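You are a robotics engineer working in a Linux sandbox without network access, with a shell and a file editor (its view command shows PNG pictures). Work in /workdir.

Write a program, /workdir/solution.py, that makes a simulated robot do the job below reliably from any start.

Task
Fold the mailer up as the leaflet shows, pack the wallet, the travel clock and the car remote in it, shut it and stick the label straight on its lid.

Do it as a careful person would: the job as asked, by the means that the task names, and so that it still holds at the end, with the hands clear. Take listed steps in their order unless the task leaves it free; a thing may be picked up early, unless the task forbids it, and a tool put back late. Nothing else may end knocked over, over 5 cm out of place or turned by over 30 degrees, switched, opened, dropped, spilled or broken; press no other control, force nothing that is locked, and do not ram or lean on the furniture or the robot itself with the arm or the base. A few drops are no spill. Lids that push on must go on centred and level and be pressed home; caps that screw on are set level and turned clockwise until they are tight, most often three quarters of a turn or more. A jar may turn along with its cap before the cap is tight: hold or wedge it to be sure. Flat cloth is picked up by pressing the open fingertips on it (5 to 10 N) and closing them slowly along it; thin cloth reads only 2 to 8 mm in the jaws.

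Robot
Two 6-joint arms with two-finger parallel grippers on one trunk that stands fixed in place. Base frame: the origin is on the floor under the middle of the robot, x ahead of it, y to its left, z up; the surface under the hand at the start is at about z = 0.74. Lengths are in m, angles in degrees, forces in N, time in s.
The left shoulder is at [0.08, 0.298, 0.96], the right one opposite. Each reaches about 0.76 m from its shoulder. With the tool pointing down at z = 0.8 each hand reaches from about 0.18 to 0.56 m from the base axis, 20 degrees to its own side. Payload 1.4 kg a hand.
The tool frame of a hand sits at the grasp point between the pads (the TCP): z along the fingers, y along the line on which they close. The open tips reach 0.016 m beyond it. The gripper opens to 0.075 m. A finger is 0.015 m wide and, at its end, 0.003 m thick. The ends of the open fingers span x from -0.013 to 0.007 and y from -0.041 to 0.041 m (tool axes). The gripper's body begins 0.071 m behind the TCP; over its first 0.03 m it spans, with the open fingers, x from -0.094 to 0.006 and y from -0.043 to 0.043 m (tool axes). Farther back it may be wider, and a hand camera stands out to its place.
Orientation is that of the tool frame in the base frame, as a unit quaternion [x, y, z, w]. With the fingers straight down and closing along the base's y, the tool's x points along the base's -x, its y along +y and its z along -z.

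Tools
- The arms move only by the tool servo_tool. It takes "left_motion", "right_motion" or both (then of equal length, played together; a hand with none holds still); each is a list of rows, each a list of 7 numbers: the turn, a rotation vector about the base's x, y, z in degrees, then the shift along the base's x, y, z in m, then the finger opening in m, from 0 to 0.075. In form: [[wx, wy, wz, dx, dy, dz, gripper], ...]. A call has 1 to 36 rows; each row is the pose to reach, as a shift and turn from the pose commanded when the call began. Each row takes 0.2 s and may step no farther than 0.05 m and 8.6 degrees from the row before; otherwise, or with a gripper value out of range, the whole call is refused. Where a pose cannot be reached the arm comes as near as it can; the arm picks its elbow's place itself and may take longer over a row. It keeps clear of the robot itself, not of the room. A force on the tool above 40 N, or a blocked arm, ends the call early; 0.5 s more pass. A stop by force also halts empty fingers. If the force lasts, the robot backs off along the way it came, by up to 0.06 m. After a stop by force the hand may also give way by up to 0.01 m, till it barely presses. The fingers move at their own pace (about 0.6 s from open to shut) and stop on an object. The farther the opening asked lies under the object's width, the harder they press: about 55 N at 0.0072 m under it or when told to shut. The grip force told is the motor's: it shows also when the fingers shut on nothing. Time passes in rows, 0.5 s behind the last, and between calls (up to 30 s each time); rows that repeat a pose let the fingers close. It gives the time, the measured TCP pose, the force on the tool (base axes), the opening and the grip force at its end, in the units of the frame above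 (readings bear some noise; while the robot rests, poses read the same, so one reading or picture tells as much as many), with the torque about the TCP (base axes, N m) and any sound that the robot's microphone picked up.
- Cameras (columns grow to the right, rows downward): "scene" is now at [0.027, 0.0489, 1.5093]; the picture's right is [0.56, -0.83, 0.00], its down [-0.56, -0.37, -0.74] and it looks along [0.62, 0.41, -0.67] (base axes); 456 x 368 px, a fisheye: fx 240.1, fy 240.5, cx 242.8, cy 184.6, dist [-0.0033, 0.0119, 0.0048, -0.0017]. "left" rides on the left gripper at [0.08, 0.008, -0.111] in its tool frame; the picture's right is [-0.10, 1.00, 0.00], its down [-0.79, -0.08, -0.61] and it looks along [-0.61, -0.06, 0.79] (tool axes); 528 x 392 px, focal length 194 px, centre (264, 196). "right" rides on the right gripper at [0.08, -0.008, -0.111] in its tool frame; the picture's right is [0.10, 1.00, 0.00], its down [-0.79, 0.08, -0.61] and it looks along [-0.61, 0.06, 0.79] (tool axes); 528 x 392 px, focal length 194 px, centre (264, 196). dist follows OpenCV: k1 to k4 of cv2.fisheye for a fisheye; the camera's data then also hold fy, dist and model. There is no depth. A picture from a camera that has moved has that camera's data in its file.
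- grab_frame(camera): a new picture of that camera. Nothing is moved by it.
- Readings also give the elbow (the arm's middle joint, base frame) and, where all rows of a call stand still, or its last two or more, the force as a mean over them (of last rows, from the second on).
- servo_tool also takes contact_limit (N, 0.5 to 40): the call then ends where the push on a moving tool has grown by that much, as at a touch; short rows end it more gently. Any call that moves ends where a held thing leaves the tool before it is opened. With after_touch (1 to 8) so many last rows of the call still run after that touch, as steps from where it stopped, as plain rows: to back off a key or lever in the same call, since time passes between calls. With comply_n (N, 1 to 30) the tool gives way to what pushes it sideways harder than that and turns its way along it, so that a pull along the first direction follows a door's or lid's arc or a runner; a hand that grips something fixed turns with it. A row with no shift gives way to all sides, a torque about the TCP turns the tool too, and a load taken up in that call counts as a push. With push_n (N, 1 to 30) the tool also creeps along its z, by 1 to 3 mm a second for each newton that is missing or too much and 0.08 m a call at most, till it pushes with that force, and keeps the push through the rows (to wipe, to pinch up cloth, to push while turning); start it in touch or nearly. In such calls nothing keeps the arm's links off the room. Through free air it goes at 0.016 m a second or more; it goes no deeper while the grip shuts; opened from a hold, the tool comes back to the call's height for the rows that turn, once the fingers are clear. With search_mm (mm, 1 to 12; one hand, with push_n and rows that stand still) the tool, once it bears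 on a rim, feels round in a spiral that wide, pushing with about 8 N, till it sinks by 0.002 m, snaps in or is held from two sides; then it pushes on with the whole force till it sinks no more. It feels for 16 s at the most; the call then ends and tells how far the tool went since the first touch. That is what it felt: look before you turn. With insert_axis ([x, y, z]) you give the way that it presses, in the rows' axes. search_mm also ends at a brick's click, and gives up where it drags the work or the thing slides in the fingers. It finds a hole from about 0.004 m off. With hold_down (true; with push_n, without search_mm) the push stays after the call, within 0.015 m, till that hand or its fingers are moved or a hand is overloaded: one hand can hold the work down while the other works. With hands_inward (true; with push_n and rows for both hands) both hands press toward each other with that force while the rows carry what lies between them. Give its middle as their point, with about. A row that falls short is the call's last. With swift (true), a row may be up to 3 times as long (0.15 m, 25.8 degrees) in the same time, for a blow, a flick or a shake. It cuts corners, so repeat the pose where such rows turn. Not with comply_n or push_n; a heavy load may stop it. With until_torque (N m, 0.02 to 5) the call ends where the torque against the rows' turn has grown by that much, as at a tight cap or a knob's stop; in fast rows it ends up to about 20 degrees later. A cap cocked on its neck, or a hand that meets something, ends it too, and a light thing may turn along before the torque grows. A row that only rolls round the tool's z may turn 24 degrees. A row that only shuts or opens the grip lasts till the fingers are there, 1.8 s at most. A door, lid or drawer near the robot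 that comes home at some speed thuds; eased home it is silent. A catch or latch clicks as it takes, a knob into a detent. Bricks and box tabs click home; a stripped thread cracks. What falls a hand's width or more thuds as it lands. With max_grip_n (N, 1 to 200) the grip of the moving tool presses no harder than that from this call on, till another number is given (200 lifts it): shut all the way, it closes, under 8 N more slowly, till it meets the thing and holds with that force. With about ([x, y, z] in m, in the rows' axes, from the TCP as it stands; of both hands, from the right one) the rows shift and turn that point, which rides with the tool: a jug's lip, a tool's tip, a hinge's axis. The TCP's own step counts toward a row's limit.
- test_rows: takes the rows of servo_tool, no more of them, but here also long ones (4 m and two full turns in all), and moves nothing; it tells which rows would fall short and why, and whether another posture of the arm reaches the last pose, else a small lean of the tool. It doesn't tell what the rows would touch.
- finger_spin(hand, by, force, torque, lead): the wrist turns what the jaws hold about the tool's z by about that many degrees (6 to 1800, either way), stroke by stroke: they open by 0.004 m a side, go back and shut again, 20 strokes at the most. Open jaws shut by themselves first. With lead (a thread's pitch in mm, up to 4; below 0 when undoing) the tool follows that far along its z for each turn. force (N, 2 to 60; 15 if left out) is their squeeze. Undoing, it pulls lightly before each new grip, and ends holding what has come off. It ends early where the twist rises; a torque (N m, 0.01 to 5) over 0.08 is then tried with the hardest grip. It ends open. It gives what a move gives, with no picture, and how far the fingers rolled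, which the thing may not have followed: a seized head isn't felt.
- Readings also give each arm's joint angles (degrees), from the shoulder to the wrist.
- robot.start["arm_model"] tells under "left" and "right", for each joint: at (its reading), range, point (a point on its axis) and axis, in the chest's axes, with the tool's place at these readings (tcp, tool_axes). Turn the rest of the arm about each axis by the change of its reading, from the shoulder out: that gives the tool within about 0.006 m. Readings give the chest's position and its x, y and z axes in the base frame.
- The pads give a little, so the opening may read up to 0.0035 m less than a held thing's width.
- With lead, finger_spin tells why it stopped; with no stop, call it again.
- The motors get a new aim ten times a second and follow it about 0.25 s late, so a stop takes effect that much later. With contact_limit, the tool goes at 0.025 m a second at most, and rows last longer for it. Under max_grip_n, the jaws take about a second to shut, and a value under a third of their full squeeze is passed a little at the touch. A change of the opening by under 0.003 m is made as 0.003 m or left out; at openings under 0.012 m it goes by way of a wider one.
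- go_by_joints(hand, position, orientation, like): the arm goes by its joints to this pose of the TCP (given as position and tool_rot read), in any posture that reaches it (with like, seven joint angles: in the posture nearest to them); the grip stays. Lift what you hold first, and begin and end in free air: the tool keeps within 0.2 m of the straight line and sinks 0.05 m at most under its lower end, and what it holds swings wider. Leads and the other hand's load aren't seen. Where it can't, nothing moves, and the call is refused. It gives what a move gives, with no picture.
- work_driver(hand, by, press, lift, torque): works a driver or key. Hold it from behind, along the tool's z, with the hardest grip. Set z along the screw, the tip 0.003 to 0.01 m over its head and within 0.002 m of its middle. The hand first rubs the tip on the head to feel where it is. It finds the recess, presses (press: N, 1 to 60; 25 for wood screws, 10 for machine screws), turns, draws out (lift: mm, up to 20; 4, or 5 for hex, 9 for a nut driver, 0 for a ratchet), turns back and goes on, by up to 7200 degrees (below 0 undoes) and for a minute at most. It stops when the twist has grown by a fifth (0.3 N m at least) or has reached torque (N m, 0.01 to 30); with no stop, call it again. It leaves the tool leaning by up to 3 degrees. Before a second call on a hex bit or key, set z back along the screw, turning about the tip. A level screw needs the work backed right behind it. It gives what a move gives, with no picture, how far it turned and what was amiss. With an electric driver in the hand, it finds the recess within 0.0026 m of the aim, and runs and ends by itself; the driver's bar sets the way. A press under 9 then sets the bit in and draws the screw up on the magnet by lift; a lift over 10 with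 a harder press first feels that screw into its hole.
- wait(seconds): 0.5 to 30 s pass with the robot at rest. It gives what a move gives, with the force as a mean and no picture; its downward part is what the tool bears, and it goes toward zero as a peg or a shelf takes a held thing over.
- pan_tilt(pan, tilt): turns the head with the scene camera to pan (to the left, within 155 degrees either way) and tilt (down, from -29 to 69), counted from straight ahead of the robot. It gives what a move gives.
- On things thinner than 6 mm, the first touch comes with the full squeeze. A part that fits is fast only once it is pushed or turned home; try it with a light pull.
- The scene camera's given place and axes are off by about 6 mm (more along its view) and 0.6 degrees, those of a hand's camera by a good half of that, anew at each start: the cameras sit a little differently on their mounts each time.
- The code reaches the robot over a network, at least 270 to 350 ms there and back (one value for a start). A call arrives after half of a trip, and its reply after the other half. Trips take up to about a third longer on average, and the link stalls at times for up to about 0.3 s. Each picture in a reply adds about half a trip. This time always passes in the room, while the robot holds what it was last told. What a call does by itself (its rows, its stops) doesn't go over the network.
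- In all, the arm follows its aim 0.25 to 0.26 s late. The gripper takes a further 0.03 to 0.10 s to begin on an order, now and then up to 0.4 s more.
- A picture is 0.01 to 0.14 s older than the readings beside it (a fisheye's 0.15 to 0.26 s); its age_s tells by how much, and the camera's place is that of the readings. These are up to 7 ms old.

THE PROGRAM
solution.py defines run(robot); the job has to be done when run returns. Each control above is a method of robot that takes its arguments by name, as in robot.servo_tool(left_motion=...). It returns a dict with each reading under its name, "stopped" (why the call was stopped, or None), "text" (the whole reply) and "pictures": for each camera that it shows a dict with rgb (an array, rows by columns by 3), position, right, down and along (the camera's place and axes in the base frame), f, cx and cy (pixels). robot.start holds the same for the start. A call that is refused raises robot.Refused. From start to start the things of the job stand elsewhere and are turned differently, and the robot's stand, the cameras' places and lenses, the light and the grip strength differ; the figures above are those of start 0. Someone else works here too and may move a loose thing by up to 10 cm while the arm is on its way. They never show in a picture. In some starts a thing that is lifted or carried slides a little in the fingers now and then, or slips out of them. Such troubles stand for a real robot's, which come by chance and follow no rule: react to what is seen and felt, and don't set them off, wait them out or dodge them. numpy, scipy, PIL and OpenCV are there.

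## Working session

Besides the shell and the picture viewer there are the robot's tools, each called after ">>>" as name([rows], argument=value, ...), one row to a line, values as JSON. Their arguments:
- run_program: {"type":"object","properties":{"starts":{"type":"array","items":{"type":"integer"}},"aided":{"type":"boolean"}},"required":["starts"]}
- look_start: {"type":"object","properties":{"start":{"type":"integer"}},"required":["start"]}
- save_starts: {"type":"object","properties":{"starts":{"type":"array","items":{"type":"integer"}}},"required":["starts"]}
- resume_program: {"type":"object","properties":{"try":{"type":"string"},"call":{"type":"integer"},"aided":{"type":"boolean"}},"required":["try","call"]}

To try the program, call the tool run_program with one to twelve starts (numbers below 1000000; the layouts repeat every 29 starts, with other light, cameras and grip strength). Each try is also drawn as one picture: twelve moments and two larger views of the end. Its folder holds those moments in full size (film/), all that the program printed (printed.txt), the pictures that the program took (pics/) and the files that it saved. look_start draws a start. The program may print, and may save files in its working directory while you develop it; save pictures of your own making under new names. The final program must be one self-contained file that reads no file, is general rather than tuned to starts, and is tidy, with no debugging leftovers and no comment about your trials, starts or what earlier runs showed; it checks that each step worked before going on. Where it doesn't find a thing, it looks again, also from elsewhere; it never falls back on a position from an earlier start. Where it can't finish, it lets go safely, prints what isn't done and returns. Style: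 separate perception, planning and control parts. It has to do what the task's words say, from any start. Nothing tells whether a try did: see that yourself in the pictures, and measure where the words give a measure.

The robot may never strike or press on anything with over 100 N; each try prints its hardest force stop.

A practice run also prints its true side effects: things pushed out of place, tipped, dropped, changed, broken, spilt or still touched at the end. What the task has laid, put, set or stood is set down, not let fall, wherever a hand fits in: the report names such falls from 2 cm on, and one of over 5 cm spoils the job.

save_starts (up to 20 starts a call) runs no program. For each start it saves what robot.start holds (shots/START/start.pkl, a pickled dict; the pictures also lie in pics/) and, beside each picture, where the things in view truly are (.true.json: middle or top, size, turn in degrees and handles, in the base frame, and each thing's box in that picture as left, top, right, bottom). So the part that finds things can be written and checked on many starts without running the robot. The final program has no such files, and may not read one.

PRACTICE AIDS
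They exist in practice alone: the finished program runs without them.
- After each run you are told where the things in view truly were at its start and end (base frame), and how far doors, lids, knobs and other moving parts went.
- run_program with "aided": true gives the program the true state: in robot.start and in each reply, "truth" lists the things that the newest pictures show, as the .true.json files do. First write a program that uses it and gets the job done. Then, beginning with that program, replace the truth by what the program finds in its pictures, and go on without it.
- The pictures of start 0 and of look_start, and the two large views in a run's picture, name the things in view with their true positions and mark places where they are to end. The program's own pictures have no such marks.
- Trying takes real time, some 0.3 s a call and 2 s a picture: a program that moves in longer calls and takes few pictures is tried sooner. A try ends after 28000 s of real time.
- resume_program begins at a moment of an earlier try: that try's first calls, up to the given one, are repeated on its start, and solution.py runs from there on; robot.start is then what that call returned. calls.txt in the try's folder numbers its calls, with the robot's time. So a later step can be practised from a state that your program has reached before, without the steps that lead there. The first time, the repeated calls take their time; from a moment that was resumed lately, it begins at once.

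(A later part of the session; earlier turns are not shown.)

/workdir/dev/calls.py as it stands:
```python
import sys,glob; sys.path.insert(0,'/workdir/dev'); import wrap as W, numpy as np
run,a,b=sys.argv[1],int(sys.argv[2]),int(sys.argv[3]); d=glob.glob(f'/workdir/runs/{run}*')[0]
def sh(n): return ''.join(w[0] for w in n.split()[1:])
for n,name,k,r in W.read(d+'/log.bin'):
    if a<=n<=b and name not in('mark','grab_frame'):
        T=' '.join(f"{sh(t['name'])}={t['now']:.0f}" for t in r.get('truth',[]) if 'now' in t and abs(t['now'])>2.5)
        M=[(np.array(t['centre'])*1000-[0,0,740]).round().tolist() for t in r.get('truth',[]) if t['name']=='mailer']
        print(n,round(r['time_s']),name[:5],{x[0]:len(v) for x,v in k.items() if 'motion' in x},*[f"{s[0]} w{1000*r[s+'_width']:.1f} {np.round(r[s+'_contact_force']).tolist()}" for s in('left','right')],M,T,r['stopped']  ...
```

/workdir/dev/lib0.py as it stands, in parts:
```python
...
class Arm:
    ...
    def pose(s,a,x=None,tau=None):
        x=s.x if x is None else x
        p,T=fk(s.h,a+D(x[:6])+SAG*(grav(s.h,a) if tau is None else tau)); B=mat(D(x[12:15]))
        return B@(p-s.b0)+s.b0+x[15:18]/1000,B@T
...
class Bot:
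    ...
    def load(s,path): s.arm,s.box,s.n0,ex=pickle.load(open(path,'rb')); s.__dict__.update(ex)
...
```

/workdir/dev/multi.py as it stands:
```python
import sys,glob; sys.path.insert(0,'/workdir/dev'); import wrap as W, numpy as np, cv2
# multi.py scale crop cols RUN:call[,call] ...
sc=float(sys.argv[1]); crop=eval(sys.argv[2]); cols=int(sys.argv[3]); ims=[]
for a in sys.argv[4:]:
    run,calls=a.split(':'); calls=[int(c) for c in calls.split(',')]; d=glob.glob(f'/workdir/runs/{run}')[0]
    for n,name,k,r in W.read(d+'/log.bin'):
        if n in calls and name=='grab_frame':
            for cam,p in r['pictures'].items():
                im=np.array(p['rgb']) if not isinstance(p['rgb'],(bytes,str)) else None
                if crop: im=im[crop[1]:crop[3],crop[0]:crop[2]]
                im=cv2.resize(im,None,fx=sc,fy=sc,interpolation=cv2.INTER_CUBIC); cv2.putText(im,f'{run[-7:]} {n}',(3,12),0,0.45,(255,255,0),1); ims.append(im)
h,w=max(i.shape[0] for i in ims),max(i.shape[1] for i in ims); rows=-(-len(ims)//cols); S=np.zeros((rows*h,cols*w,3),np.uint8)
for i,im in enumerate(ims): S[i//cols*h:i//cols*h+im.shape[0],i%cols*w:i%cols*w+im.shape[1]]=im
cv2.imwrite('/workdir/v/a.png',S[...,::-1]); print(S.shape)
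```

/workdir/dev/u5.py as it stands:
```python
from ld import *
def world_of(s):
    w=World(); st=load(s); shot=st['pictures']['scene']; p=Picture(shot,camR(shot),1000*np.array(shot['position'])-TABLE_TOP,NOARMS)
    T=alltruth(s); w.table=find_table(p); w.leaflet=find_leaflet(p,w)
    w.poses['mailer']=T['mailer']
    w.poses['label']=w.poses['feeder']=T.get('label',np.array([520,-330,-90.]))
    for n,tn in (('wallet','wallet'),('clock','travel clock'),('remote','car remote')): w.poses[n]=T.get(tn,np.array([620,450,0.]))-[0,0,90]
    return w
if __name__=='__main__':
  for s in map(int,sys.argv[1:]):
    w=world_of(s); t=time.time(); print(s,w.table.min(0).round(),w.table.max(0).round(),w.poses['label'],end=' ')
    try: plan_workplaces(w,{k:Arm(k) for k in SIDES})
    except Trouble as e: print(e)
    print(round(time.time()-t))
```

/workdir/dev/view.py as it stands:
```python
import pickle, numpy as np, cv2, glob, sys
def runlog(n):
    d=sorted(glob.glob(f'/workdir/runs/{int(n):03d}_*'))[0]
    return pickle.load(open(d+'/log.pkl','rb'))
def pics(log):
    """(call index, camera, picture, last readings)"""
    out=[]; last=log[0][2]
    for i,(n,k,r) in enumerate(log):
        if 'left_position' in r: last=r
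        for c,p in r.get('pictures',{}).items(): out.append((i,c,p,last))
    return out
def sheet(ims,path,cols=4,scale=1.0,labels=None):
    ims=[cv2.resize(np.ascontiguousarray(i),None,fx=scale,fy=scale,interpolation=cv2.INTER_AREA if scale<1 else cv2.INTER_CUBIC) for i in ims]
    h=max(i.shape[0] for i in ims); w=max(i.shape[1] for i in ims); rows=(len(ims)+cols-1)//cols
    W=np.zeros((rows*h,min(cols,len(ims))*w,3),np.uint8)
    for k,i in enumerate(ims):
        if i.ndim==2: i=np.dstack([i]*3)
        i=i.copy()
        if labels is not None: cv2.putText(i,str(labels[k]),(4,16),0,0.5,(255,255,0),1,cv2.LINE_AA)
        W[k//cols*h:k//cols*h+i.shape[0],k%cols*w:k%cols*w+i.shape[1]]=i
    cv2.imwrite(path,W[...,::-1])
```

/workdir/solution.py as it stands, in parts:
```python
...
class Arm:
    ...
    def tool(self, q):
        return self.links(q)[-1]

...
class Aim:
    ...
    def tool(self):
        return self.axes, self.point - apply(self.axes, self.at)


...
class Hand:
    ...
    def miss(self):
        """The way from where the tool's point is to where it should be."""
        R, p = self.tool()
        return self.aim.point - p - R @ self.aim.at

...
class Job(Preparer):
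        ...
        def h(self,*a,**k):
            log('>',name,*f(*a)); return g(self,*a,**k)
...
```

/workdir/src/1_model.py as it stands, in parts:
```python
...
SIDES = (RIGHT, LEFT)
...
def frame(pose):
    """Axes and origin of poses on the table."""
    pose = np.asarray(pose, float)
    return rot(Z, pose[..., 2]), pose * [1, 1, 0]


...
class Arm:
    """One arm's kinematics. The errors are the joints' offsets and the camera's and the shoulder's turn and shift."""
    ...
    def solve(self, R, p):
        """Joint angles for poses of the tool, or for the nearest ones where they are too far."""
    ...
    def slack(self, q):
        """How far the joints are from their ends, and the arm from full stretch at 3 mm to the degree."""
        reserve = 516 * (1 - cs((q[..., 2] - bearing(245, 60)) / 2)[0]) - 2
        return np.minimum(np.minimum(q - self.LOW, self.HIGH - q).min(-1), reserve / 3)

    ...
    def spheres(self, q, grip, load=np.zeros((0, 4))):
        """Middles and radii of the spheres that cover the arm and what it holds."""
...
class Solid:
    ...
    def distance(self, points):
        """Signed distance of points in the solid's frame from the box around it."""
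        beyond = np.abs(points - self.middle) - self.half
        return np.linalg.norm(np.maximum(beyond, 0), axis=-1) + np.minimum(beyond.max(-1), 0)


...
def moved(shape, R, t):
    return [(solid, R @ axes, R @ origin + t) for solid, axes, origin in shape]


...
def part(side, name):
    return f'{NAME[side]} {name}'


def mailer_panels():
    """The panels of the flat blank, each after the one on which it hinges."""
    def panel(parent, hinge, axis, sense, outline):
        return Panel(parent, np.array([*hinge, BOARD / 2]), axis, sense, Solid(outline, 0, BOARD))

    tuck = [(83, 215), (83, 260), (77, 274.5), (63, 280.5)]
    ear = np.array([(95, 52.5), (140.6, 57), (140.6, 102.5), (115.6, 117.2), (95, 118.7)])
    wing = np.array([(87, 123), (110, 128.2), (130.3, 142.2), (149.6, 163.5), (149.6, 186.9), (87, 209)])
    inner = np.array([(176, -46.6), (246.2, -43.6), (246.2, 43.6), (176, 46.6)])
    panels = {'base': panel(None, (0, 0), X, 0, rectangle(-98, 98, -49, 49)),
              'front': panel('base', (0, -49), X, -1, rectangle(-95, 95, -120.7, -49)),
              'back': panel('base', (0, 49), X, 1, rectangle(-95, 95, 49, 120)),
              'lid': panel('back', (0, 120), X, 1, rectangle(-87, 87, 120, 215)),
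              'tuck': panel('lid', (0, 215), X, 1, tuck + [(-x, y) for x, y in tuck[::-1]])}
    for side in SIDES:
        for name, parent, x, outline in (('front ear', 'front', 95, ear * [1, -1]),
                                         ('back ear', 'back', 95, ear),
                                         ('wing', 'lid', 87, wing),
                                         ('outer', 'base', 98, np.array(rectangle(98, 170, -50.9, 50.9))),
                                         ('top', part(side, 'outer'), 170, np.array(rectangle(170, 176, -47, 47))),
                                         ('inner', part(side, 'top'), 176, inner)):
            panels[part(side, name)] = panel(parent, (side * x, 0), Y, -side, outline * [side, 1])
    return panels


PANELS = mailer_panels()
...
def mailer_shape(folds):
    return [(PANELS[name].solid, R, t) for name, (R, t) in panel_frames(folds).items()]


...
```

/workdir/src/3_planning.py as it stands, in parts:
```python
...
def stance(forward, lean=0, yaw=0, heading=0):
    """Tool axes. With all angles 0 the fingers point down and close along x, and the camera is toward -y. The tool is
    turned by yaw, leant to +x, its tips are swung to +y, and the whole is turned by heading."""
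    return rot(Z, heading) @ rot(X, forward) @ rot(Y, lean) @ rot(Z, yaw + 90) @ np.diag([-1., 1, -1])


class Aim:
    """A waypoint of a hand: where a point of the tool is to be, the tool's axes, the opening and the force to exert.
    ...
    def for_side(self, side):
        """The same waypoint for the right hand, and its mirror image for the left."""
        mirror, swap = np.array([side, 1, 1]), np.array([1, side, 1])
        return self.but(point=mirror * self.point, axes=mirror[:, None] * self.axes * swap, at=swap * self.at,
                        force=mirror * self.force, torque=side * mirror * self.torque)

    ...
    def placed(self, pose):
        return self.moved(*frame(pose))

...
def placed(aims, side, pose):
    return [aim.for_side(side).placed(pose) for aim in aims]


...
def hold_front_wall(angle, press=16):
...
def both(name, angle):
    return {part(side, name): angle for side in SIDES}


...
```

View /workdir/v/a.png

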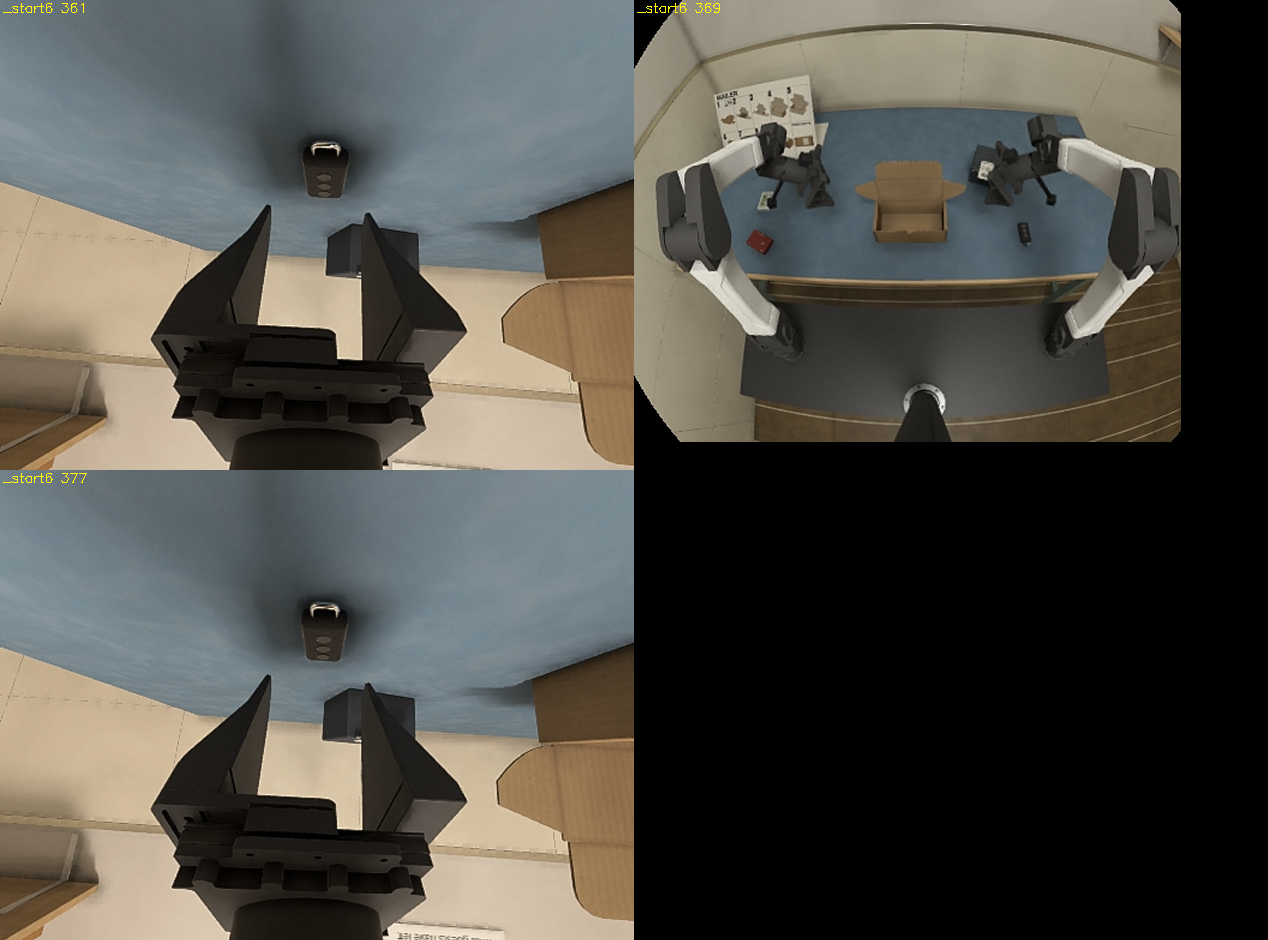

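```bash
cd /workdir && grep -h -E "STOP|NOTE" runs/115_start*/dev.txt | cut -c1-200 | grep -v heard; grep -c STOP runs/115_start*/dev.txt; sed -n '36,50p' runs/115_start24/dev.txt | cut -c1-250; cat > /tmp/q.py <<'EOF'
import sys,glob,pickle,types; sys.path.insert(0,'/workdir/dev'); sys.path.insert(0,'/workdir'); import numpy as np
import solution as sol
np.set_printoptions(suppress=True,precision=1,linewidth=200)
import re
for f in sorted(glob.glob('/workdir/runs/115_start6/cl*.pkl'),key=lambda f:int(re.findall(r'cl(\d+)',f)[0])):
    job,S=pickle.load(open(f,'rb'))
    print(f[-9:],*[(h.name[0], 'H' if s in job.holds else '', (h.nominal.tool(h.sent)[1]-h.pose[1]).round(1),h.miss().round(1)) for s,h in job.hands.items()])
EOF
python /tmp/q.py | sed 's/array//g'
```

```text
255   686    STOP stopped in row 33 (right hand): the held thing left the tool; the commanded pose is now the measured one
310   855    STOP stopped in row 29 (left hand): the held thing left the tool; the commanded pose is now the measured one
312   859    STOP stopped in row 3 (left hand): the held thing left the tool; the commanded pose is now the measured one
239   642    STOP stopped in row 29 (right hand): the held thing left the tool; the commanded pose is now the measured one
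241   646    STOP stopped in row 5 (right hand): the held thing left the tool; the commanded pose is now the measured one
295   813    STOP stopped in row 33 (left hand): the held thing left the tool; the commanded pose is now the measured one
242   632    STOP stopped in row 27 (right hand): the held thing left the tool; the commanded pose is now the measured one
244   636    STOP stopped in row 5 (right hand): the held thing left the tool; the commanded pose is now the measured one
299   805    STOP stopped in row 32 (left hand): the held thing left the tool; the commanded pose is now the measured one
232   646    STOP stopped in row 27 (right hand): the held thing left the tool; the commanded pose is now the measured one
234   650    STOP stopped in row 5 (right hand): the held thing left the tool; the commanded pose is now the measured one
249   706    NOTE the right forearm leant on something, up to 7 N 
307   869    STOP stopped in row 27 (left hand): the held thing left the tool; the commanded pose is now the measured one
309   873    STOP stopped in row 5 (left hand): the held thing left the tool; the commanded pose is now the measured one
271   711    STOP stopped in row 28 (right hand): the held thing left the tool; the commanded pose is now the measured one
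273   715    STOP stopped in row 5 (right hand): the held thing left the tool; the commanded pose is now the measured one
328   890    STOP stopped in row 33 (left hand): the held thing left the tool; the commanded pose is now the measured one
362   988    STOP stopped in row 12 (right hand): the force on the tool passed its limit at 40 N (the readings are from after th
252   692    STOP stopped in row 29 (right hand): the held thing left the tool; the commanded pose is now the measured one
254   696    STOP stopped in row 3 (right hand): the held thing left the tool; the commanded pose is now the measured one
316   904    STOP stopped in row 27 (left hand): the held thing left the tool; the commanded pose is now the measured one
318   908    STOP stopped in row 5 (left hand): the held thing left the tool; the commanded pose is now the measured one
runs/115_start0/dev.txt:3
runs/115_start11/dev.txt:3
runs/115_start18/dev.txt:3
runs/115_start24/dev.txt:4
runs/115_start6/dev.txt:4
runs/115_start8/dev.txt:4
229   626 look ['right outer'] [374.  34. -82.] moved [ 1.  1. -1.] true fr=90 rfe=85 ba=80 ri=50 li=6 | est rbe=87 li=52 ro=29 | err [-0.4 -1.3  0.8]  sh 0.77 0.1s 
232   646    STOP stopped in row 27 (right hand): the held thing left the tool; the commanded pose is now the measured one
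234   650    STOP stopped in row 5 (right hand): the held thing left the tool; the commanded pose is now the measured one
240   676    NOTE heard click
247   696 look [] [375.  34. -81.] moved [1. 1. 0.] true li=54 | est ba=87 fr=91 li=6 | err [ 1.2 -0.3 -0.3] rt=5 ri=-4 sh 0.70 0.1s 
247   696 == 7 build the left side
249   706    NOTE the right forearm leant on something, up to 7 N 
255   713 look [] [403.  14. -98.] moved [23. 19. -0.] true fr=90 li=54 ba=89 li=5 | est  | err [-23.2 -18.7   0.1] rt=5 ri=-4 sh 0.59 0.6s LOST
259   720 look [] [403.  14. -98.] moved [23. 19. -0.] true fr=90 ba=89 li=5 | est li=55 | err [-0.7  3.3  0.2] rt=5 ri=-4 sh 0.63 0.1s 
259   720    INTERRUPTED the left hand cannot reach that far
259   720 > back_off
265   735 look ['left back ear'] [399.  15. -98.] moved [-3. -2. -0.] true li=54 | est ba=88 fr=89 li=5 | err [ 1.6 -0.4 -0.3] rt=5 ri=-4 sh 0.70 0.1s 
273   751 look [] [383.  -4. -98.] moved [ 3.  1. -0.] true fr=90 li=54 ba=89 li=5 | est  | err [ 1.3  2.4 -0.2] rt=5 ri=-4 sh 0.75 0.1s 
279   772    trim [-3.6] > [-3.4] F 2.8>0.7 fr=89 lbe=155 ba=90 li=5 > fr=89 lbe=152 ba=90 li=5
285   784 look ['left back ear'] [383.  -4. -98.] moved [-1. -2.  0.] true fr=89 li=54 lbe=90 ba=90 li=5 | est  | err [ 1.6  2.6 -0.1] lbe=-5 rt=5 ri=-4 sh 0.81 0.2s 
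/cl93.pkl ('r', '', ([ 1.7, -0.9,  3.7]), ([ 0.8, -0. ,  0.3])) ('l', '', ([-0.3,  0.1,  0.5]), ([1.4, 0.3, 0.2]))
cl102.pkl ('r', '', ([ 0.5, -0.3,  2.1]), ([-0.5,  0.3, -1.1])) ('l', '', ([-1.6,  0.3,  0.8]), ([0. , 0.4, 0.6]))
cl111.pkl ('r', '', ([-0.1, -1. ,  4.3]), ([-1.1, -0.2,  1.1])) ('l', '', ([-0.6, -0.2,  0.3]), ([ 0.9, -0.3,  0.1]))
cl120.pkl ('r', '', ([ 0.3, -0. ,  1.3]), ([2. , 0.8, 0.8])) ('l', '', ([-1.7, -0.1,  1.3]), ([-0.2, -0.7,  0.9]))
cl128.pkl ('r', '', ([ 0.2, -0.1,  1.6]), ([1.8, 0.6, 1.3])) ('l', '', ([-1.2, -0.8,  0.6]), ([ 0.2, -1.1, -0.3]))
cl131.pkl ('r', '', ([ 0.2, -0.1,  1.6]), ([1.8, 0.6, 1.3])) ('l', '', ([-1.2, -0.8,  0.6]), ([ 0.2, -1.1, -0.3]))
cl142.pkl ('r', '', ([ 0.4, -0.4,  1.1]), ([0.6, 0.2, 0.3])) ('l', '', ([-0.9,  0.8,  2.3]), ([0.6, 0.2, 1.9]))
cl153.pkl ('r', '', ([-0.3, -1.4,  1.9]), ([ 1.1, -0.7,  1.2])) ('l', '', ([0.6, 0.9, 2.7]), ([0.9, 0.3, 2. ]))
cl168.pkl ('r', 'H', ([-11.8, -13.4, -24.6]), ([ 0.1, -0.4,  3. ])) ('l', '', ([-0.5,  0.1,  0.9]), ([-0.1, -0.4,  0.2]))
cl183.pkl ('r', 'H', ([-12.1, -12.9, -27.6]), ([ 0.3, -0.2, -0.3])) ('l', '', ([-0.9, -0.8,  1.1]), ([-0.8, -1.3,  0.2]))
cl192.pkl ('r', 'H', ([-11.7, -13.6, -27.6]), ([ 0.6, -0.8, -0.2])) ('l', '', ([1.1, 2.7, 0.9]), ([1.6, 1.4, 0.7]))
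cl204.pkl ('r', 'H', ([-12.7, -14.2, -27.5]), ([-0.5, -1.5,  0.2])) ('l', '', ([-0.4,  0.4,  1.3]), ([-0. ,  0. ,  0.9]))
cl209.pkl ('r', '', ([0.4, 0.4, 3.3]), ([0.5, 0.9, 2.5])) ('l', '', ([-0.4,  0.3,  1.1]), ([-0.1, -0.3,  0.5]))
cl217.pkl ('r', '', ([ 1.1,  1.1, -2. ]), ([1.9, 0.4, 0.6])) ('l', 'H', ([-34.9,  33. , -29.1]), ([-2.5,  3.7, -1.1]))
cl222.pkl ('r', '', ([ 1. ,  1. , -2.1]), ([1.6, 0.3, 0.6])) ('l', '', ([ 1.6, -0.7,  0.9]), ([ 1.2, -1.3,  1.1]))
cl227.pkl ('r', '', ([ 0.9,  0.9, -2.1]), ([1.6, 0.2, 0.6])) ('l', 'H', ([-23.3,  17.7, -39.6]), ([-1.1,  1.8, -1.6]))
cl238.pkl ('r', '', ([ 0.6, -1.3,  1. ]), ([-0.2, -0.7,  1.8])) ('l', 'H', ([-23. ,  17.5, -39.3]), ([-0.7,  1.7, -1.2]))
cl243.pkl ('r', '', ([ 0.4, -1.1,  0.9]), ([-0.3, -0.6,  1.7])) ('l', '', ([-1.7,  1.5,  0.1]), ([-1. ,  0.3,  0.1]))
cl249.pkl ('r', '', ([ 0.3, -1. ,  0.8]), ([-0.4, -0.6,  1.7])) ('l', 'H', ([-34.3,  30.1, -29.6]), ([-1. ,  1.4,  0.1]))
cl261.pkl ('r', '', ([ 0.5, -0.4,  1.4]), ([-0.5, -0.1, -1.6])) ('l', 'H', ([-34.3,  30.1, -29.5]), ([-1.1,  1.7,  0. ]))
cl268.pkl ('r', '', ([ 0.8,  1.2, -1.4]), ([ 0.3,  1.6, -1. ])) ('l', 'H', ([-34.4,  30.1, -29.5]), ([-1.3,  2. , -0.1]))
cl286.pkl ('r', '', ([ 0.1, -0.1,  0.9]), ([-0.6,  0.7,  1.6])) ('l', '', ([ 1.7, -3.3,  3.2]), ([-0.2, -4.4,  3.2]))
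cl294.pkl ('r', 'H', ([-34.5, -41.7, -38.3]), ([-2.5, -3.4,  0.6])) ('l', '', ([ 2. , -2.6,  1. ]), ([ 1.9, -1.4,  1.5]))
cl306.pkl ('r', 'H', ([-34.5, -41.5, -38.2]), ([-2.9, -3.4,  0.4])) ('l', '', ([ 2. , -2.1,  2.1]), ([ 1.6, -2.9,  2.9]))
cl316.pkl ('r', 'H', ([-34.5, -41. , -38. ]), ([-2.7, -3. ,  0.6])) ('l', '', ([ 2.9, -1.9,  2.6]), ([ 2.5, -2.9,  3.3]))
cl325.pkl ('r', 'H', ([-34.6, -40.8, -38. ]), ([-2.7, -2.8,  0.5])) ('l', '', ([ 2. , -1.9,  1.9]), ([ 1.5, -2.7,  2.7]))
cl343.pkl ('r', '', ([0.9, 2.7, 4.1]), ([1.4, 3.4, 3.7])) ('l', '', ([ 0.4, -1.4,  0.2]), ([-0.2, -1.9,  0.7]))
cl351.pkl ('r', '', ([1. , 3.9, 2.8]), ([1. , 3.3, 3.5])) ('l', 'H', ([-31.1,  30.6, -36.8]), ([ 2.1, -0.1,  1.5]))
cl356.pkl ('r', '', ([0.8, 3.8, 2.6]), ([1. , 2.9, 3.4])) ('l', '', ([ 0.4, -0.7,  0.6]), ([-1.5, -1.6,  1. ]))
cl371.pkl ('r', '', ([-0.3,  0.9,  1.1]), ([-0.2, -0.4,  1.8])) ('l', '', ([-0.1, -0.4, -1.7]), ([1. , 1.2, 1. ]))
cl386.pkl ('r', '', ([1. , 0.2, 2.8]), ([ 0.1,  0.7, -0.3])) ('l', '', ([ 1. , -1.2, -1.4]), ([2.1, 0.2, 1.1]))
cl401.pkl ('r', '', ([-0.4,  1.8, -1.1]), ([1.1, 0.7, 1.6])) ('l', '', ([-1.3,  0.7, -0.7]), ([-2. , -0.1, -0.3]))
cl416.pkl ('r', '', ([ 1.2,  0. , -1.2]), ([ 2.4, -1.2,  1.3])) ('l', '', ([1.3, 0.2, 0.4]), ([-0.6, -0.6,  0.6]))
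cl425.pkl ('r', '', ([ 0.6, -1.4,  0.6]), ([1.1, 0.2, 0.6])) ('l', 'H', ([-31.6,  29.9, -41.3]), ([-0.5, -0.9, -1.1]))
cl430.pkl ('r', '', ([ 0.8, -1.3,  0.6]), ([1.2, 0.3, 0.6])) ('l', '', ([-0. , -1. , -1.5]), ([-2.1, -1.7, -1.5]))
cl445.pkl ('r', '', ([-0.4, -0.6, -0.5]), ([-1. , -0.2, -0.2])) ('l', '', ([1.2, 0.1, 0.9]), ([ 1.8, -1.6,  0.7]))
cl460.pkl ('r', '', ([-0.1, -1.1,  2.1]), ([0.4, 0.7, 2.2])) ('l', '', ([ 0.6,  0.9, -0.9]), ([-0.3,  0.1, -0.5]))
cl477.pkl ('r', '', ([-0.5, -0.1,  1.6]), ([-0.3,  0.4,  0.9])) ('l', '', ([ 0. ,  1.3, -0.8]), ([-0.7,  0.8, -0.3]))
```

```bash
cd /workdir && python dev/calls.py 115_start24 243 262 | cut -c1-150; grep -n places runs/115_start24/dev.txt | cut -c1-300; python dev/multi.py 1.5 "(60,20,400,260)" 2 115_start24:245,250,253,257,263
```

```text
243 692 servo {'r': 19} l w29.9 [-1.0, -1.0, -1.0] r w74.6 [-1.0, 0.0, 0.0] [[379.0, 41.0, 2.0]] l=6 fw=90 liw=54 row=90 
244 696 servo {'l': 13} l w75.0 [0.0, 0.0, -0.0] r w74.6 [-1.0, -0.0, 0.0] [[379.0, 41.0, 2.0]] liw=54 row=90 riw=94 rbe=89 rfe=89 
248 700 servo {'r': 8} l w75.0 [-0.0, -0.0, -0.0] r w30.3 [-2.0, -1.0, 0.0] [[379.0, 41.0, 2.0]] rwt=85 riw=94 row=90 l=6 rbe=89 liw=54 fw=90 
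249 706 servo {'r': 22} l w75.0 [-0.0, 0.0, 0.0] r w2.4 [3.0, 1.0, 6.0] [[393.0, 50.0, 3.0]] fw=90 riw=94 rwt=85 row=90 rbe=89 bw=89 l=5 liw=54 
250 709 servo {'r': 9} l w75.0 [0.0, 0.0, 0.0] r w2.4 [2.0, 1.0, 4.0] [[408.0, 22.0, 8.0]] fw=90 riw=94 rwt=85 row=90 rbe=89 bw=89 l=5 liw=54 
251 711 servo {'r': 7} l w75.0 [-0.0, 0.0, -0.0] r w2.4 [-1.0, 2.0, 16.0] [[408.0, 21.0, 5.0]] fw=90 riw=94 rwt=85 row=90 rbe=89 bw=89 l=5 liw=54 
252 713 servo {'l': 6} l w75.0 [-1.0, 0.0, 0.0] r w2.4 [-0.0, 2.0, 17.0] [[408.0, 21.0, 5.0]] fw=90 riw=94 rwt=85 row=90 rbe=89 bw=89 l=5 liw=54 
256 720 servo {'l': 21} l w75.0 [0.0, -1.0, -0.0] r w2.4 [-1.0, 2.0, 17.0] [[408.0, 21.0, 5.0]] fw=90 riw=94 rwt=85 row=90 rbe=89 bw=89 l=5 
260 726 servo {'r': 15} l w75.0 [1.0, 0.0, -0.0] r w16.3 [2.0, 2.0, -2.0] [[404.0, 22.0, 2.0]] rwt=85 row=90 fw=90 l=5 bw=89 
261 730 servo {'r': 12} l w75.0 [0.0, -0.0, 0.0] r w75.0 [0.0, 0.0, -0.0] [[404.0, 22.0, 2.0]] rwt=85 row=90 l=5 bw=89 fw=90 
262 735 servo {'l': 21} l w75.0 [-2.0, 0.0, 0.0] r w75.0 [-0.0, 0.0, 0.0] [[404.0, 22.0, 2.0]] liw=54 rwt=85 row=90 l=5 bw=89 
12: 91   210 places {'prise': (410, 35, -90), 'front': (410, 35, -90), 'back': (410, 35, -90), 'walls': (410, 35, -90), 'right': (380, 35, -82), 'left': (380, -5, -98), 'pack': (425, 35, -90), 'shut': (410, -25, -98)}
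(720, 1020, 3)
```

View /workdir/v/a.png

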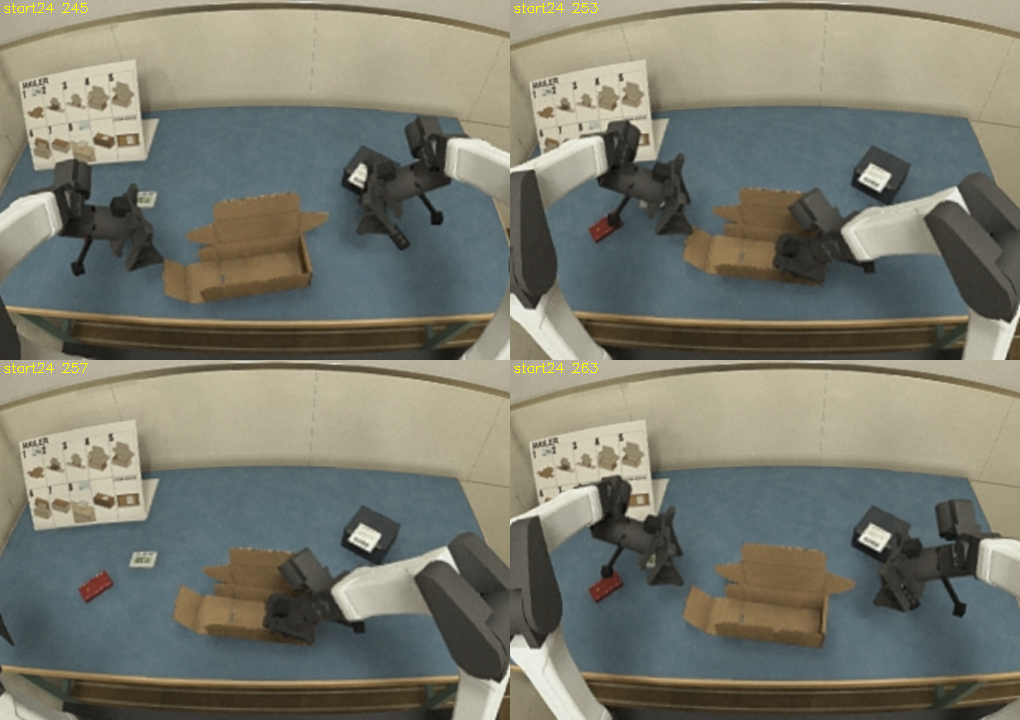

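```bash
cd /workdir && sed -n '75,194p' src/1_model.py; cat dev/mock.py | head -60
```

```text
    return np.degrees(Rotation.from_matrix(end @ np.swapaxes(start, -1, -2)).as_rotvec())


def apply(R, v):
    return (R @ np.asarray(v, float)[..., None])[..., 0]


def frame(pose):
    """Axes and origin of poses on the table."""
    pose = np.asarray(pose, float)
    return rot(Z, pose[..., 2]), pose * [1, 1, 0]


def to_world(pose, points):
    R, t = frame(pose)
    return np.asarray(points, float) @ np.swapaxes(R, -1, -2) + (t if t.ndim == 1 else t[..., None, :])


def to_local(pose, points):
    R, t = frame(pose)
    return (np.asarray(points, float) - t) @ R


class Arm:
    """One arm's kinematics. The errors are the joints' offsets and the camera's and the shoulder's turn and shift."""

    JOINTS = (((0, 0, 0), Z), ((20, 0, 0), Y), ((0, 0, 264), Y), ((-60, 0, 245), Y), ((0, 0, 74), X), ((0, 0, 0), Z))
    TOOL = np.array([44.3, 0, 166.2])
    LOW, HIGH = np.array([-148, -88, 14, -88, -88, -118]), np.array([148, 118, 175, 88, 88, 118])
    WEIGHTS = 9.81 * np.array([1.47, 0.98, 0.47, 0.4, 0.7])
    SAG = np.array([0, 0.05, 0.05, 0.48, 1.1, 1.1])            # degrees per N m, beyond the motors' readings
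    GIVE = SAG + np.degrees(1 / np.array([80, 80, 80, 16, 11.5, 11]))
    CAMERA_TURN = {LEFT: (-28.47, -31.35, 91.76), RIGHT: (-30.6, -27.71, 81.09)}

    # The body as spheres (x, y, z, radius): of one finger, of the hand and of the links by their number.
    FINGER = np.array([(0, 1, 9, 8), (-6, 2, -3, 11), (-2, 4, -20, 12), (-19, 4, -20, 13), (-2, 7, -38, 14),
                       (-22, 7, -38, 14), (-42, 7, -41, 14), (-4, 12, -53, 16), (-30, 12, -53, 16),
                       (-58, 12, -53, 16), (-84, 12, -54, 15)], float)
    HAND = np.array([(x, y, -73, 19) for x in (-80, -55, -30, -5) for y in (-28, 0, 28)]
                    + [(-44, 0, z, 31) for z in (-100, -125, -150, -175)] + [(-82, 0, -96, 18), (83, 0, -116, 24)]
                    + [(x, 0, -116, 10) for x in (0, 16, 32, 48)], float)
    LINKS = {1: np.array([(0, 0, z, 45) for z in range(44, 265, 55)], float),
             2: np.array([(-60, 0, z, 36) for z in range(0, 246, 35)], float),
             3: np.array([(0, -15, 0, 38), (0, 15, 0, 38), (-35, 0, 30, 28), (-35, 0, 74, 32), (-58, 0, 74, 32),
                          (-80, 0, 74, 32)], float)}

    def __init__(self, side, errors=np.zeros(18)):
        self.offsets = errors[:6]
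        self.camera_axes = rotation(errors[6:9]) @ rotation(self.CAMERA_TURN[side])
        self.camera_place = [80, -8 * side, -111] + errors[9:12]
        self.base_axes = rotation(errors[12:15])
        self.base = [60, -300 * side, 220] + errors[15:]

    def links(self, q):
        """Axes and origin of each link, and last of the tool."""
        R, p, links = self.base_axes, self.base + np.zeros(q.shape[:-1] + (3,)), []
        for j, (offset, axis) in enumerate(self.JOINTS):
            p = p + apply(R, offset)
            R = R @ rot(axis, q[..., j])
            links.append((R, p))
        return links + [(R, p + apply(R, self.TOOL))]

    def tool(self, q):
        return self.links(q)[-1]

    def camera(self, q):
        R, p = self.tool(q)
        return R @ self.camera_axes, p + apply(R, self.camera_place)

    def solve(self, R, p):
        """Joint angles for poses of the tool, or for the nearest ones where they are too far."""
        wrist = (p - apply(R, self.TOOL) - self.base) @ self.base_axes
        swing = bearing(wrist[..., 0], wrist[..., 1])
        M = rot(Z, -swing) @ self.base_axes.T @ R
        pitch = bearing(M[..., 2, 2], M[..., 0, 2]) % 360
        ahead = np.hypot(wrist[..., 0], wrist[..., 1]) - 20 - 74 * cs(pitch)[1]
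        up = wrist[..., 2] - 74 * cs(pitch)[0]
        upper, fore = 264, np.hypot(60, 245)
        span = np.minimum(np.hypot(ahead, up), upper + fore - 1)
        bend = np.degrees(np.arccos(np.clip((span ** 2 - upper ** 2 - fore ** 2) / (2 * upper * fore), -1, 1)))
        shoulder = bearing(up, ahead) - bearing(upper + fore * cs(bend)[0], fore * cs(bend)[1])
        elbow = bend + bearing(245, 60)
        side_bend = -np.degrees(np.arcsin(np.clip(M[..., 1, 2], -1, 1)))
        roll = bearing(M[..., 1, 1], M[..., 1, 0])
        return np.stack([swing, shoulder, elbow, pitch - shoulder - elbow, side_bend, roll], -1)

    def slack(self, q):
        """How far the joints are from their ends, and the arm from full stretch at 3 mm to the degree."""
        reserve = 516 * (1 - cs((q[..., 2] - bearing(245, 60)) / 2)[0]) - 2
        return np.minimum(np.minimum(q - self.LOW, self.HIGH - q).min(-1), reserve / 3)

    def torques(self, links, point, force, torque=0):
        """The joints' torques (N m) that go with a force at a point of the last link, and a torque on it."""
        return np.stack([((np.cross(point - p, force) / 1000 + torque) * R[..., axis]).sum(-1)
                         for (R, p), (_, axis) in zip(links, self.JOINTS)], -1)

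    def sag(self, q):
        """How far the arm's weight bends the links."""
        links = self.links(q)
        p = [origin for _, origin in links]
        middles = [(p[1] + p[2]) / 2, (p[2] + p[3]) / 2, (p[3] + p[4]) / 2, p[4], p[4] + apply(links[5][0], (5, 0, 80))]
        return self.SAG * sum(self.torques(links, middle, (0, 0, -weight)) * (np.arange(6) <= j + 1)
                              for j, (middle, weight) in enumerate(zip(middles, self.WEIGHTS)))

    def from_motors(self, motors):
        return motors + self.offsets + self.sag(motors)

    def to_motors(self, q):
        return q - self.offsets - self.sag(q - self.offsets)

    def spheres(self, q, grip, load=np.zeros((0, 4))):
        """Middles and radii of the spheres that cover the arm and what it holds."""
        links = self.links(q)
        finger = self.FINGER + [0, grip / 2, 0, 0]
        groups = [(links[j], balls) for j, balls in self.LINKS.items()]
        groups.append((links[-1], np.vstack([self.HAND, finger, finger * [1, -1, 1, 1], load])))
        middles = [balls[:, :3] @ np.swapaxes(R, -1, -2) + p[..., None, :] for (R, p), balls in groups]
        return np.concatenate(middles, -2), np.concatenate([balls[:, 3] for _, balls in groups])

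    def own_room(self, middles, radii):
from ld import *
from u5 import world_of
import traceback,os
def surveyed(s):
    w=world_of(s); f=f'/workdir/dev/worlds/{s}.pkl'
    if os.path.exists(f):
        w.table,lf=pickle.load(open(f,'rb')); w.leaflet=[(Solid(o,0,270,50),R,t) for o,R,t in lf]
    else: w.leaflet=[]
    return w
class Fake:
    class Refused(Exception): pass
    def __init__(s,st):
        s.start={k:v for k,v in st.items() if k!='pictures'}; s.H={k:Hand(k) for k in SIDES}; s.t=0; s.job=None; s.n=0; s.worst={}
        for h in s.H.values(): h.read(st); h.g=75; h.obj=0
    def reply(s):
        r={'stopped':None}
        for k,h in s.H.items():
            R,p=h.pose; q=h.nominal.solve(R,p); r[h.name+'_tool_rot']=Rotation.from_matrix(R).as_quat(); r[h.name+'_position']=(p+TABLE_TOP)/1000
            r[h.name+'_joint angles']=np.insert(q*[k,1,1,1,k,k]+[0,0,0,0,90,0],2,0); r[h.name+'_width']=max(h.g,h.obj)/1000
        s.n+=1; return r
    def note(s,key,v):
        key=(s.stage,key); s.worst[key]=min(s.worst.get(key,1e9),v)
    def servo_tool(s,**k):
        n=len(next(iter(k.values()))); s.t+=0.2*n+0.9; B={}
        for side,h in s.H.items():
            m=np.array(k.get(h.name+'_motion',[[0]*6+[h.g/1000]]*n)); R=rotation(m[:,:3])@h.pose[0]; p=h.pose[1]+1000*m[:,3:6]
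            q=h.nominal.solve(R,p); a=s.job.hands[side].arm; s.note('slack',h.nominal.slack(q).min()); qq=a.from_motors(q)
            B[side]=[a.spheres(x,1000*g) for x,g in zip(qq,m[:,6])]; h.pose=R[-1],p[-1]; h.g=1000*m[-1,6]
            if h.name+'_motion' in k and 'label' in s.job.poses:
                M=np.array([b[0] for b in B[side]]); [s.note(f'F{i}{h.name[0]}',clearance(M,B[side][0][1],[o]).min()) for i,o in enumerate(s.job.world.furniture())]
        s.note('arms',min((cdist(a[0],b[0])-a[1][:,None]-b[1]).min() for a,b in zip(B[1],B[-1])))
        return s.reply()
    def go_by_joints(s,**k): s.t+=1; return s.reply()
    def pan_tilt(s,**k): s.t+=1; return s.reply()
    def wait(s,**k): s.t+=1; return s.reply()
EXPECT={'inner':47,'ear':85,'wing':84,'outer':35,'lid':90}
def dry(start,upto=99):
    r=Fake(load(start)); r.stage='init'; job=r.job=Job(r); w=surveyed(start); job.world.table=w.table; job.world.leaflet=w.leaflet; job.poses.update(w.poses); E=job.eyes; ev=[]
    job.survey=job.park; E.calibrate=lambda c:True; E.notice_shift=lambda:0; E.pictures=lambda *c:[None]*len(c); E.find_feeder=lambda p:job.poses['label']; E.find_item=lambda n,p:job.poses[n]
    def close_up(n,side):
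        if n!='label': r.H[side].obj=ITEM_SIZES[n][0]
        return n!='label' or r.H[side].g>5
    E.close_up=close_up; E.sees_in_box=lambda n:bool(np.linalg.norm(r.last_drop-job.poses['mailer'][:2])<60); E.find_stuck_label=lambda g:g; r.last_drop=np.zeros(2)
    carry=job.carry
    def c2(n,side,aims): carry(n,side,aims); r.H[side].obj=0; r.last_drop=aims[2].point[:2]; ev.append(f'{n[:3]}>{aims[1].point[:2].round()}')
    job.carry=c2
    for fn in ('raking','drag_stroke'):
        def mk(f,fn):
            def g(*a): ev.append(fn[:4]); return f(*a)
            return g
        setattr(job.planner,fn,mk(getattr(job.planner,fn),fn))
    def track(p,scans):
        r.t+=1.5
        for n in scans: job.folds[n]=EXPECT.get(n.split()[-1]) or (35 if job.folds[n]<20 else 82)
        return True
    E.track_mailer=track
    go=job.go_on
    def g2(pl,**o):
        go(pl,**o)
        if o: job.rig.clicks+=1
```

```bash
cd /workdir && cat > /tmp/q.py <<'EOF'
import sys; sys.path.insert(0,'/workdir/dev')
from ld import *
np.set_printoptions(suppress=True,precision=1,linewidth=200)
boxed={name: 90 for name in PANELS if name not in ('lid', 'tuck', *both('wing', 0))}
def cl(side,pose,aim,folds,names):
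    a=Arm(side); q=a.solve(*aim.for_side(side).placed(np.array(pose,float)).tool); m,r=a.spheres(q,aim.grip)
    n=sum(map(len,a.LINKS.values()))+len(a.HAND); sh=moved(mailer_shape(folds),*frame(pose)); out=[]
    for nm in names:
        s,R,t=sh[list(PANELS).index(nm)]; d=s.distance((m[:n]-t)@R)-r[:n]; out.append(f'{nm}:{d.min():.0f}#{d.argmin()}')
    return q,out
for pose in [(374,34,-82),(380,-5,-98),(410,35,-90),(425,35,-90),(410,-25,-98),(350,35,-90),(380,100,-74)]:
  for side in SIDES:
    for i in (0,1,4):
        print(pose,side,i,*cl(side,pose,hold_front_wall(90)[i],{**boxed,'back':89,'lid':6},['lid','tuck',part(side,'wing')]))
print(len(Arm.LINKS[1]),len(Arm.LINKS[2]),len(Arm.LINKS[3]))
EOF
python /tmp/q.py
```

```text
(374, 34, -82) 1 0 [ 33.6  14.4 107.5  45.2 -25.1 -61.5] ['lid:76#28', 'tuck:39#22', 'right wing:70#28']
(374, 34, -82) 1 1 [ 41.3  30.6 112.9  20.3 -23.1 -53.3] ['lid:43#18', 'tuck:-12#18', 'right wing:48#28']
(374, 34, -82) 1 4 [ 41.3  30.6 112.9  20.3 -23.1 -53.3] ['lid:43#18', 'tuck:-12#18', 'right wing:48#28']
(374, 34, -82) -1 0 [-28.7   0.4 123.8  38.1  22.1  49.8] ['lid:76#30', 'tuck:39#24', 'left wing:70#30']
(374, 34, -82) -1 1 [-36.7  21.2 128.6   9.7  19.5  41.7] ['lid:44#21', 'tuck:0#18', 'left wing:48#30']
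(374, 34, -82) -1 4 [-36.7  21.2 128.6   9.7  19.5  41.7] ['lid:44#21', 'tuck:0#18', 'left wing:48#30']
(380, -5, -98) 1 0 [ 33.    4.3 119.9  36.5 -20.7 -45.4] ['lid:76#28', 'tuck:39#22', 'right wing:70#28']
(380, -5, -98) 1 1 [ 40.   24.8 123.   10.6 -18.3 -38.4] ['lid:44#19', 'tuck:4#18', 'right wing:48#28']
(380, -5, -98) 1 4 [ 40.   24.8 123.   10.6 -18.3 -38.4] ['lid:44#19', 'tuck:4#18', 'right wing:48#28']
(380, -5, -98) -1 0 [-28.8  12.9 109.2  47.2  26.   66.7] ['lid:76#30', 'tuck:39#24', 'left wing:70#30']
(380, -5, -98) -1 1 [-37.1  28.5 116.1  20.8  24.2  57.7] ['lid:40#18', 'tuck:-16#18', 'left wing:48#30']
(380, -5, -98) -1 4 [-37.1  28.5 116.1  20.8  24.2  57.7] ['lid:40#18', 'tuck:-16#18', 'left wing:48#30']
(410, 35, -90) 1 0 [ 33.   17.2 104.1  42.5 -23.2 -53.7] ['lid:76#28', 'tuck:39#22', 'right wing:70#28']
(410, 35, -90) 1 1 [ 39.8  34.  107.2  19.9 -21.1 -46.7] ['lid:44#19', 'tuck:-5#18', 'right wing:48#28']
(410, 35, -90) 1 4 [ 39.8  34.  107.2  19.9 -21.1 -46.7] ['lid:44#19', 'tuck:-5#18', 'right wing:48#28']
(410, 35, -90) -1 0 [-22.6  11.5 111.1  45.9  25.7  64.7] ['lid:76#30', 'tuck:39#24', 'left wing:70#30']
(410, 35, -90) -1 1 [-31.   27.7 117.6  19.4  23.7  55.8] ['lid:41#18', 'tuck:-14#18', 'left wing:48#30']
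(410, 35, -90) -1 4 [-31.   27.7 117.6  19.4  23.7  55.8] ['lid:41#18', 'tuck:-14#18', 'left wing:48#30']
(425, 35, -90) 1 0 [ 31.8  19.9 100.4  44.1 -23.5 -55. ] ['lid:76#28', 'tuck:39#22', 'right wing:70#28']
(425, 35, -90) 1 1 [ 38.4  36.1 103.5  22.1 -21.6 -48.1] ['lid:44#19', 'tuck:-6#18', 'right wing:48#28']
(425, 35, -90) 1 4 [ 38.4  36.1 103.5  22.1 -21.6 -48.1] ['lid:44#19', 'tuck:-6#18', 'right wing:48#28']
(425, 35, -90) -1 0 [-21.7  14.4 107.3  47.1  25.9  65.8] ['lid:76#30', 'tuck:39#24', 'left wing:70#30']
(425, 35, -90) -1 1 [-29.7  29.9 113.8  21.5  24.1  57.1] ['lid:40#18', 'tuck:-15#18', 'left wing:48#30']
(425, 35, -90) -1 4 [-29.7  29.9 113.8  21.5  24.1  57.1] ['lid:40#18', 'tuck:-15#18', 'left wing:48#30']
(410, -25, -98) 1 0 [ 27.    8.2 115.3  39.5 -22.6 -51.6] ['lid:76#28', 'tuck:39#22', 'right wing:70#28']
(410, -25, -98) 1 1 [ 34.4  27.  119.2  14.1 -20.3 -44.1] ['lid:44#19', 'tuck:-2#18', 'right wing:48#28']
(410, -25, -98) 1 4 [ 34.4  27.  119.2  14.1 -20.3 -44.1] ['lid:44#19', 'tuck:-2#18', 'right wing:48#28']
(410, -25, -98) -1 0 [-29.3  20.3  99.5  49.2  25.9  66.2] ['lid:76#30', 'tuck:39#24', 'left wing:70#30']
(410, -25, -98) -1 1 [-36.8  34.7 105.6  25.3  24.3  58.1] ['lid:39#18', 'tuck:-16#18', 'left wing:48#30']
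(410, -25, -98) -1 4 [-36.8  34.7 105.6  25.3  24.3  58.1] ['lid:39#18', 'tuck:-16#18', 'left wing:48#30']
(350, 35, -90) 1 0 [ 39.1   6.5 117.4  37.6 -21.4 -47.4] ['lid:76#28', 'tuck:39#22', 'right wing:70#28']
(350, 35, -90) 1 1 [ 46.1  26.3 120.6  12.2 -19.  -40.3] ['lid:44#19', 'tuck:2#18', 'right wing:48#28']
(350, 35, -90) 1 4 [ 46.1  26.3 120.6  12.2 -19.  -40.3] ['lid:44#19', 'tuck:2#18', 'right wing:48#28']
(350, 35, -90) -1 0 [-27.5  -0.6 124.5  42.3  24.6  59.5] ['lid:76#30', 'tuck:39#24', 'left wing:70#30']
(350, 35, -90) -1 1 [-36.8  19.  131.6  11.7  22.1  49.7] ['lid:44#21', 'tuck:-8#18', 'left wing:48#30']
(350, 35, -90) -1 4 [-36.8  19.  131.6  11.7  22.1  49.7] ['lid:44#21', 'tuck:-8#18', 'left wing:48#30']
(380, 100, -74) 1 0 [ 39.   27.1  89.9  51.3 -25.6 -64.3] ['lid:76#28', 'tuck:39#22', 'right wing:70#28']
(380, 100, -74) 1 1 [ 45.9  40.7  94.9  29.5 -24.  -57. ] ['lid:40#18', 'tuck:-15#18', 'right wing:48#28']
(380, 100, -74) 1 4 [ 45.9  40.7  94.9  29.5 -24.  -57. ] ['lid:40#18', 'tuck:-15#18', 'right wing:48#28']
(380, 100, -74) -1 0 [-18.7  -6.7 130.5  39.4  22.7  51.9] ['lid:76#30', 'tuck:39#24', 'left wing:70#30']
(380, 100, -74) -1 1 [-27.9  15.5 137.    7.2  19.8  42.5] ['lid:44#21', 'tuck:-0#18', 'left wing:48#30']
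(380, 100, -74) -1 4 [-27.9  15.5 137.    7.2  19.8  42.5] ['lid:44#21', 'tuck:-0#18', 'left wing:48#30']
5 8 6
```

```bash
cd /workdir && cat > /tmp/q.py <<'EOF'
import sys; sys.path.insert(0,'/workdir/dev')
from ld import *
np.set_printoptions(suppress=True,precision=1,linewidth=200)
boxed={name: 90 for name in PANELS if name not in ('lid', 'tuck', *both('wing', 0))}
def cl(side,pose,aim,folds,names):
    a=Arm(side); q=a.solve(*aim.for_side(side).placed(np.array(pose,float)).tool); m,r=a.spheres(q,aim.grip)
    sh=moved(mailer_shape(folds),*frame(pose)); out=[]
    for nm in names:
        s,R,t=sh[list(PANELS).index(nm)]; d=s.distance((m-t)@R)-r; out.append(d.min())
    return [a.slack(q),*out,(m[:,2]-r).min()]
P=[(374,34,-82),(380,-5,-98),(410,35,-90),(425,35,-90),(410,-25,-98),(350,35,-90),(380,100,-74),(440,100,-90),(440,-60,-106)]
for x,lean in ((38,28),(38,34),(38,40),(38,45),(30,45),(46,34)):
    aim=Aim((x,-49,33.5),stance(0,lean,90))
    print(x,lean,'built',np.min([cl(s,p,aim,{**boxed,'back':89,'lid':6},['lid','tuck',part(s,'wing'),part(s,'top')]) for p in P for s in SIDES],0),
       'open',np.min([cl(s,p,aim,{**both('inner',55),'front':90,'back':82,'lid':6},['tuck',part(s,'inner'),part(s,'front ear')]) for p in P for s in SIDES],0))
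EOF
python /tmp/q.py
```

```text
38 28 built [ 32.5  31.8 -22.4  43.3  16.9  31.7] open [32.5  5.5 42.1 21.6 31.7]
38 34 built [ 33.4  26.9 -23.   33.1   9.9  31.3] open [33.4  4.2 26.3 16.1 31.3]
38 40 built [ 29.1  21.9 -15.4  25.4   2.9  30.9] open [29.1  8.2 11.8  9.9 30.9]
38 45 built [25.9 22.9 -4.6 17.4 -3.1 30.4] open [25.9 16.6  1.4  4.6 30.4]
30 45 built [ 26.7  19.2 -10.   19.2   3.   30.4] open [26.7 11.9  7.9  9.8 30.4]
46 34 built [ 32.3  25.8 -21.4  31.6   4.   31.3] open [32.3  4.4 21.2  8.7 31.3]
```

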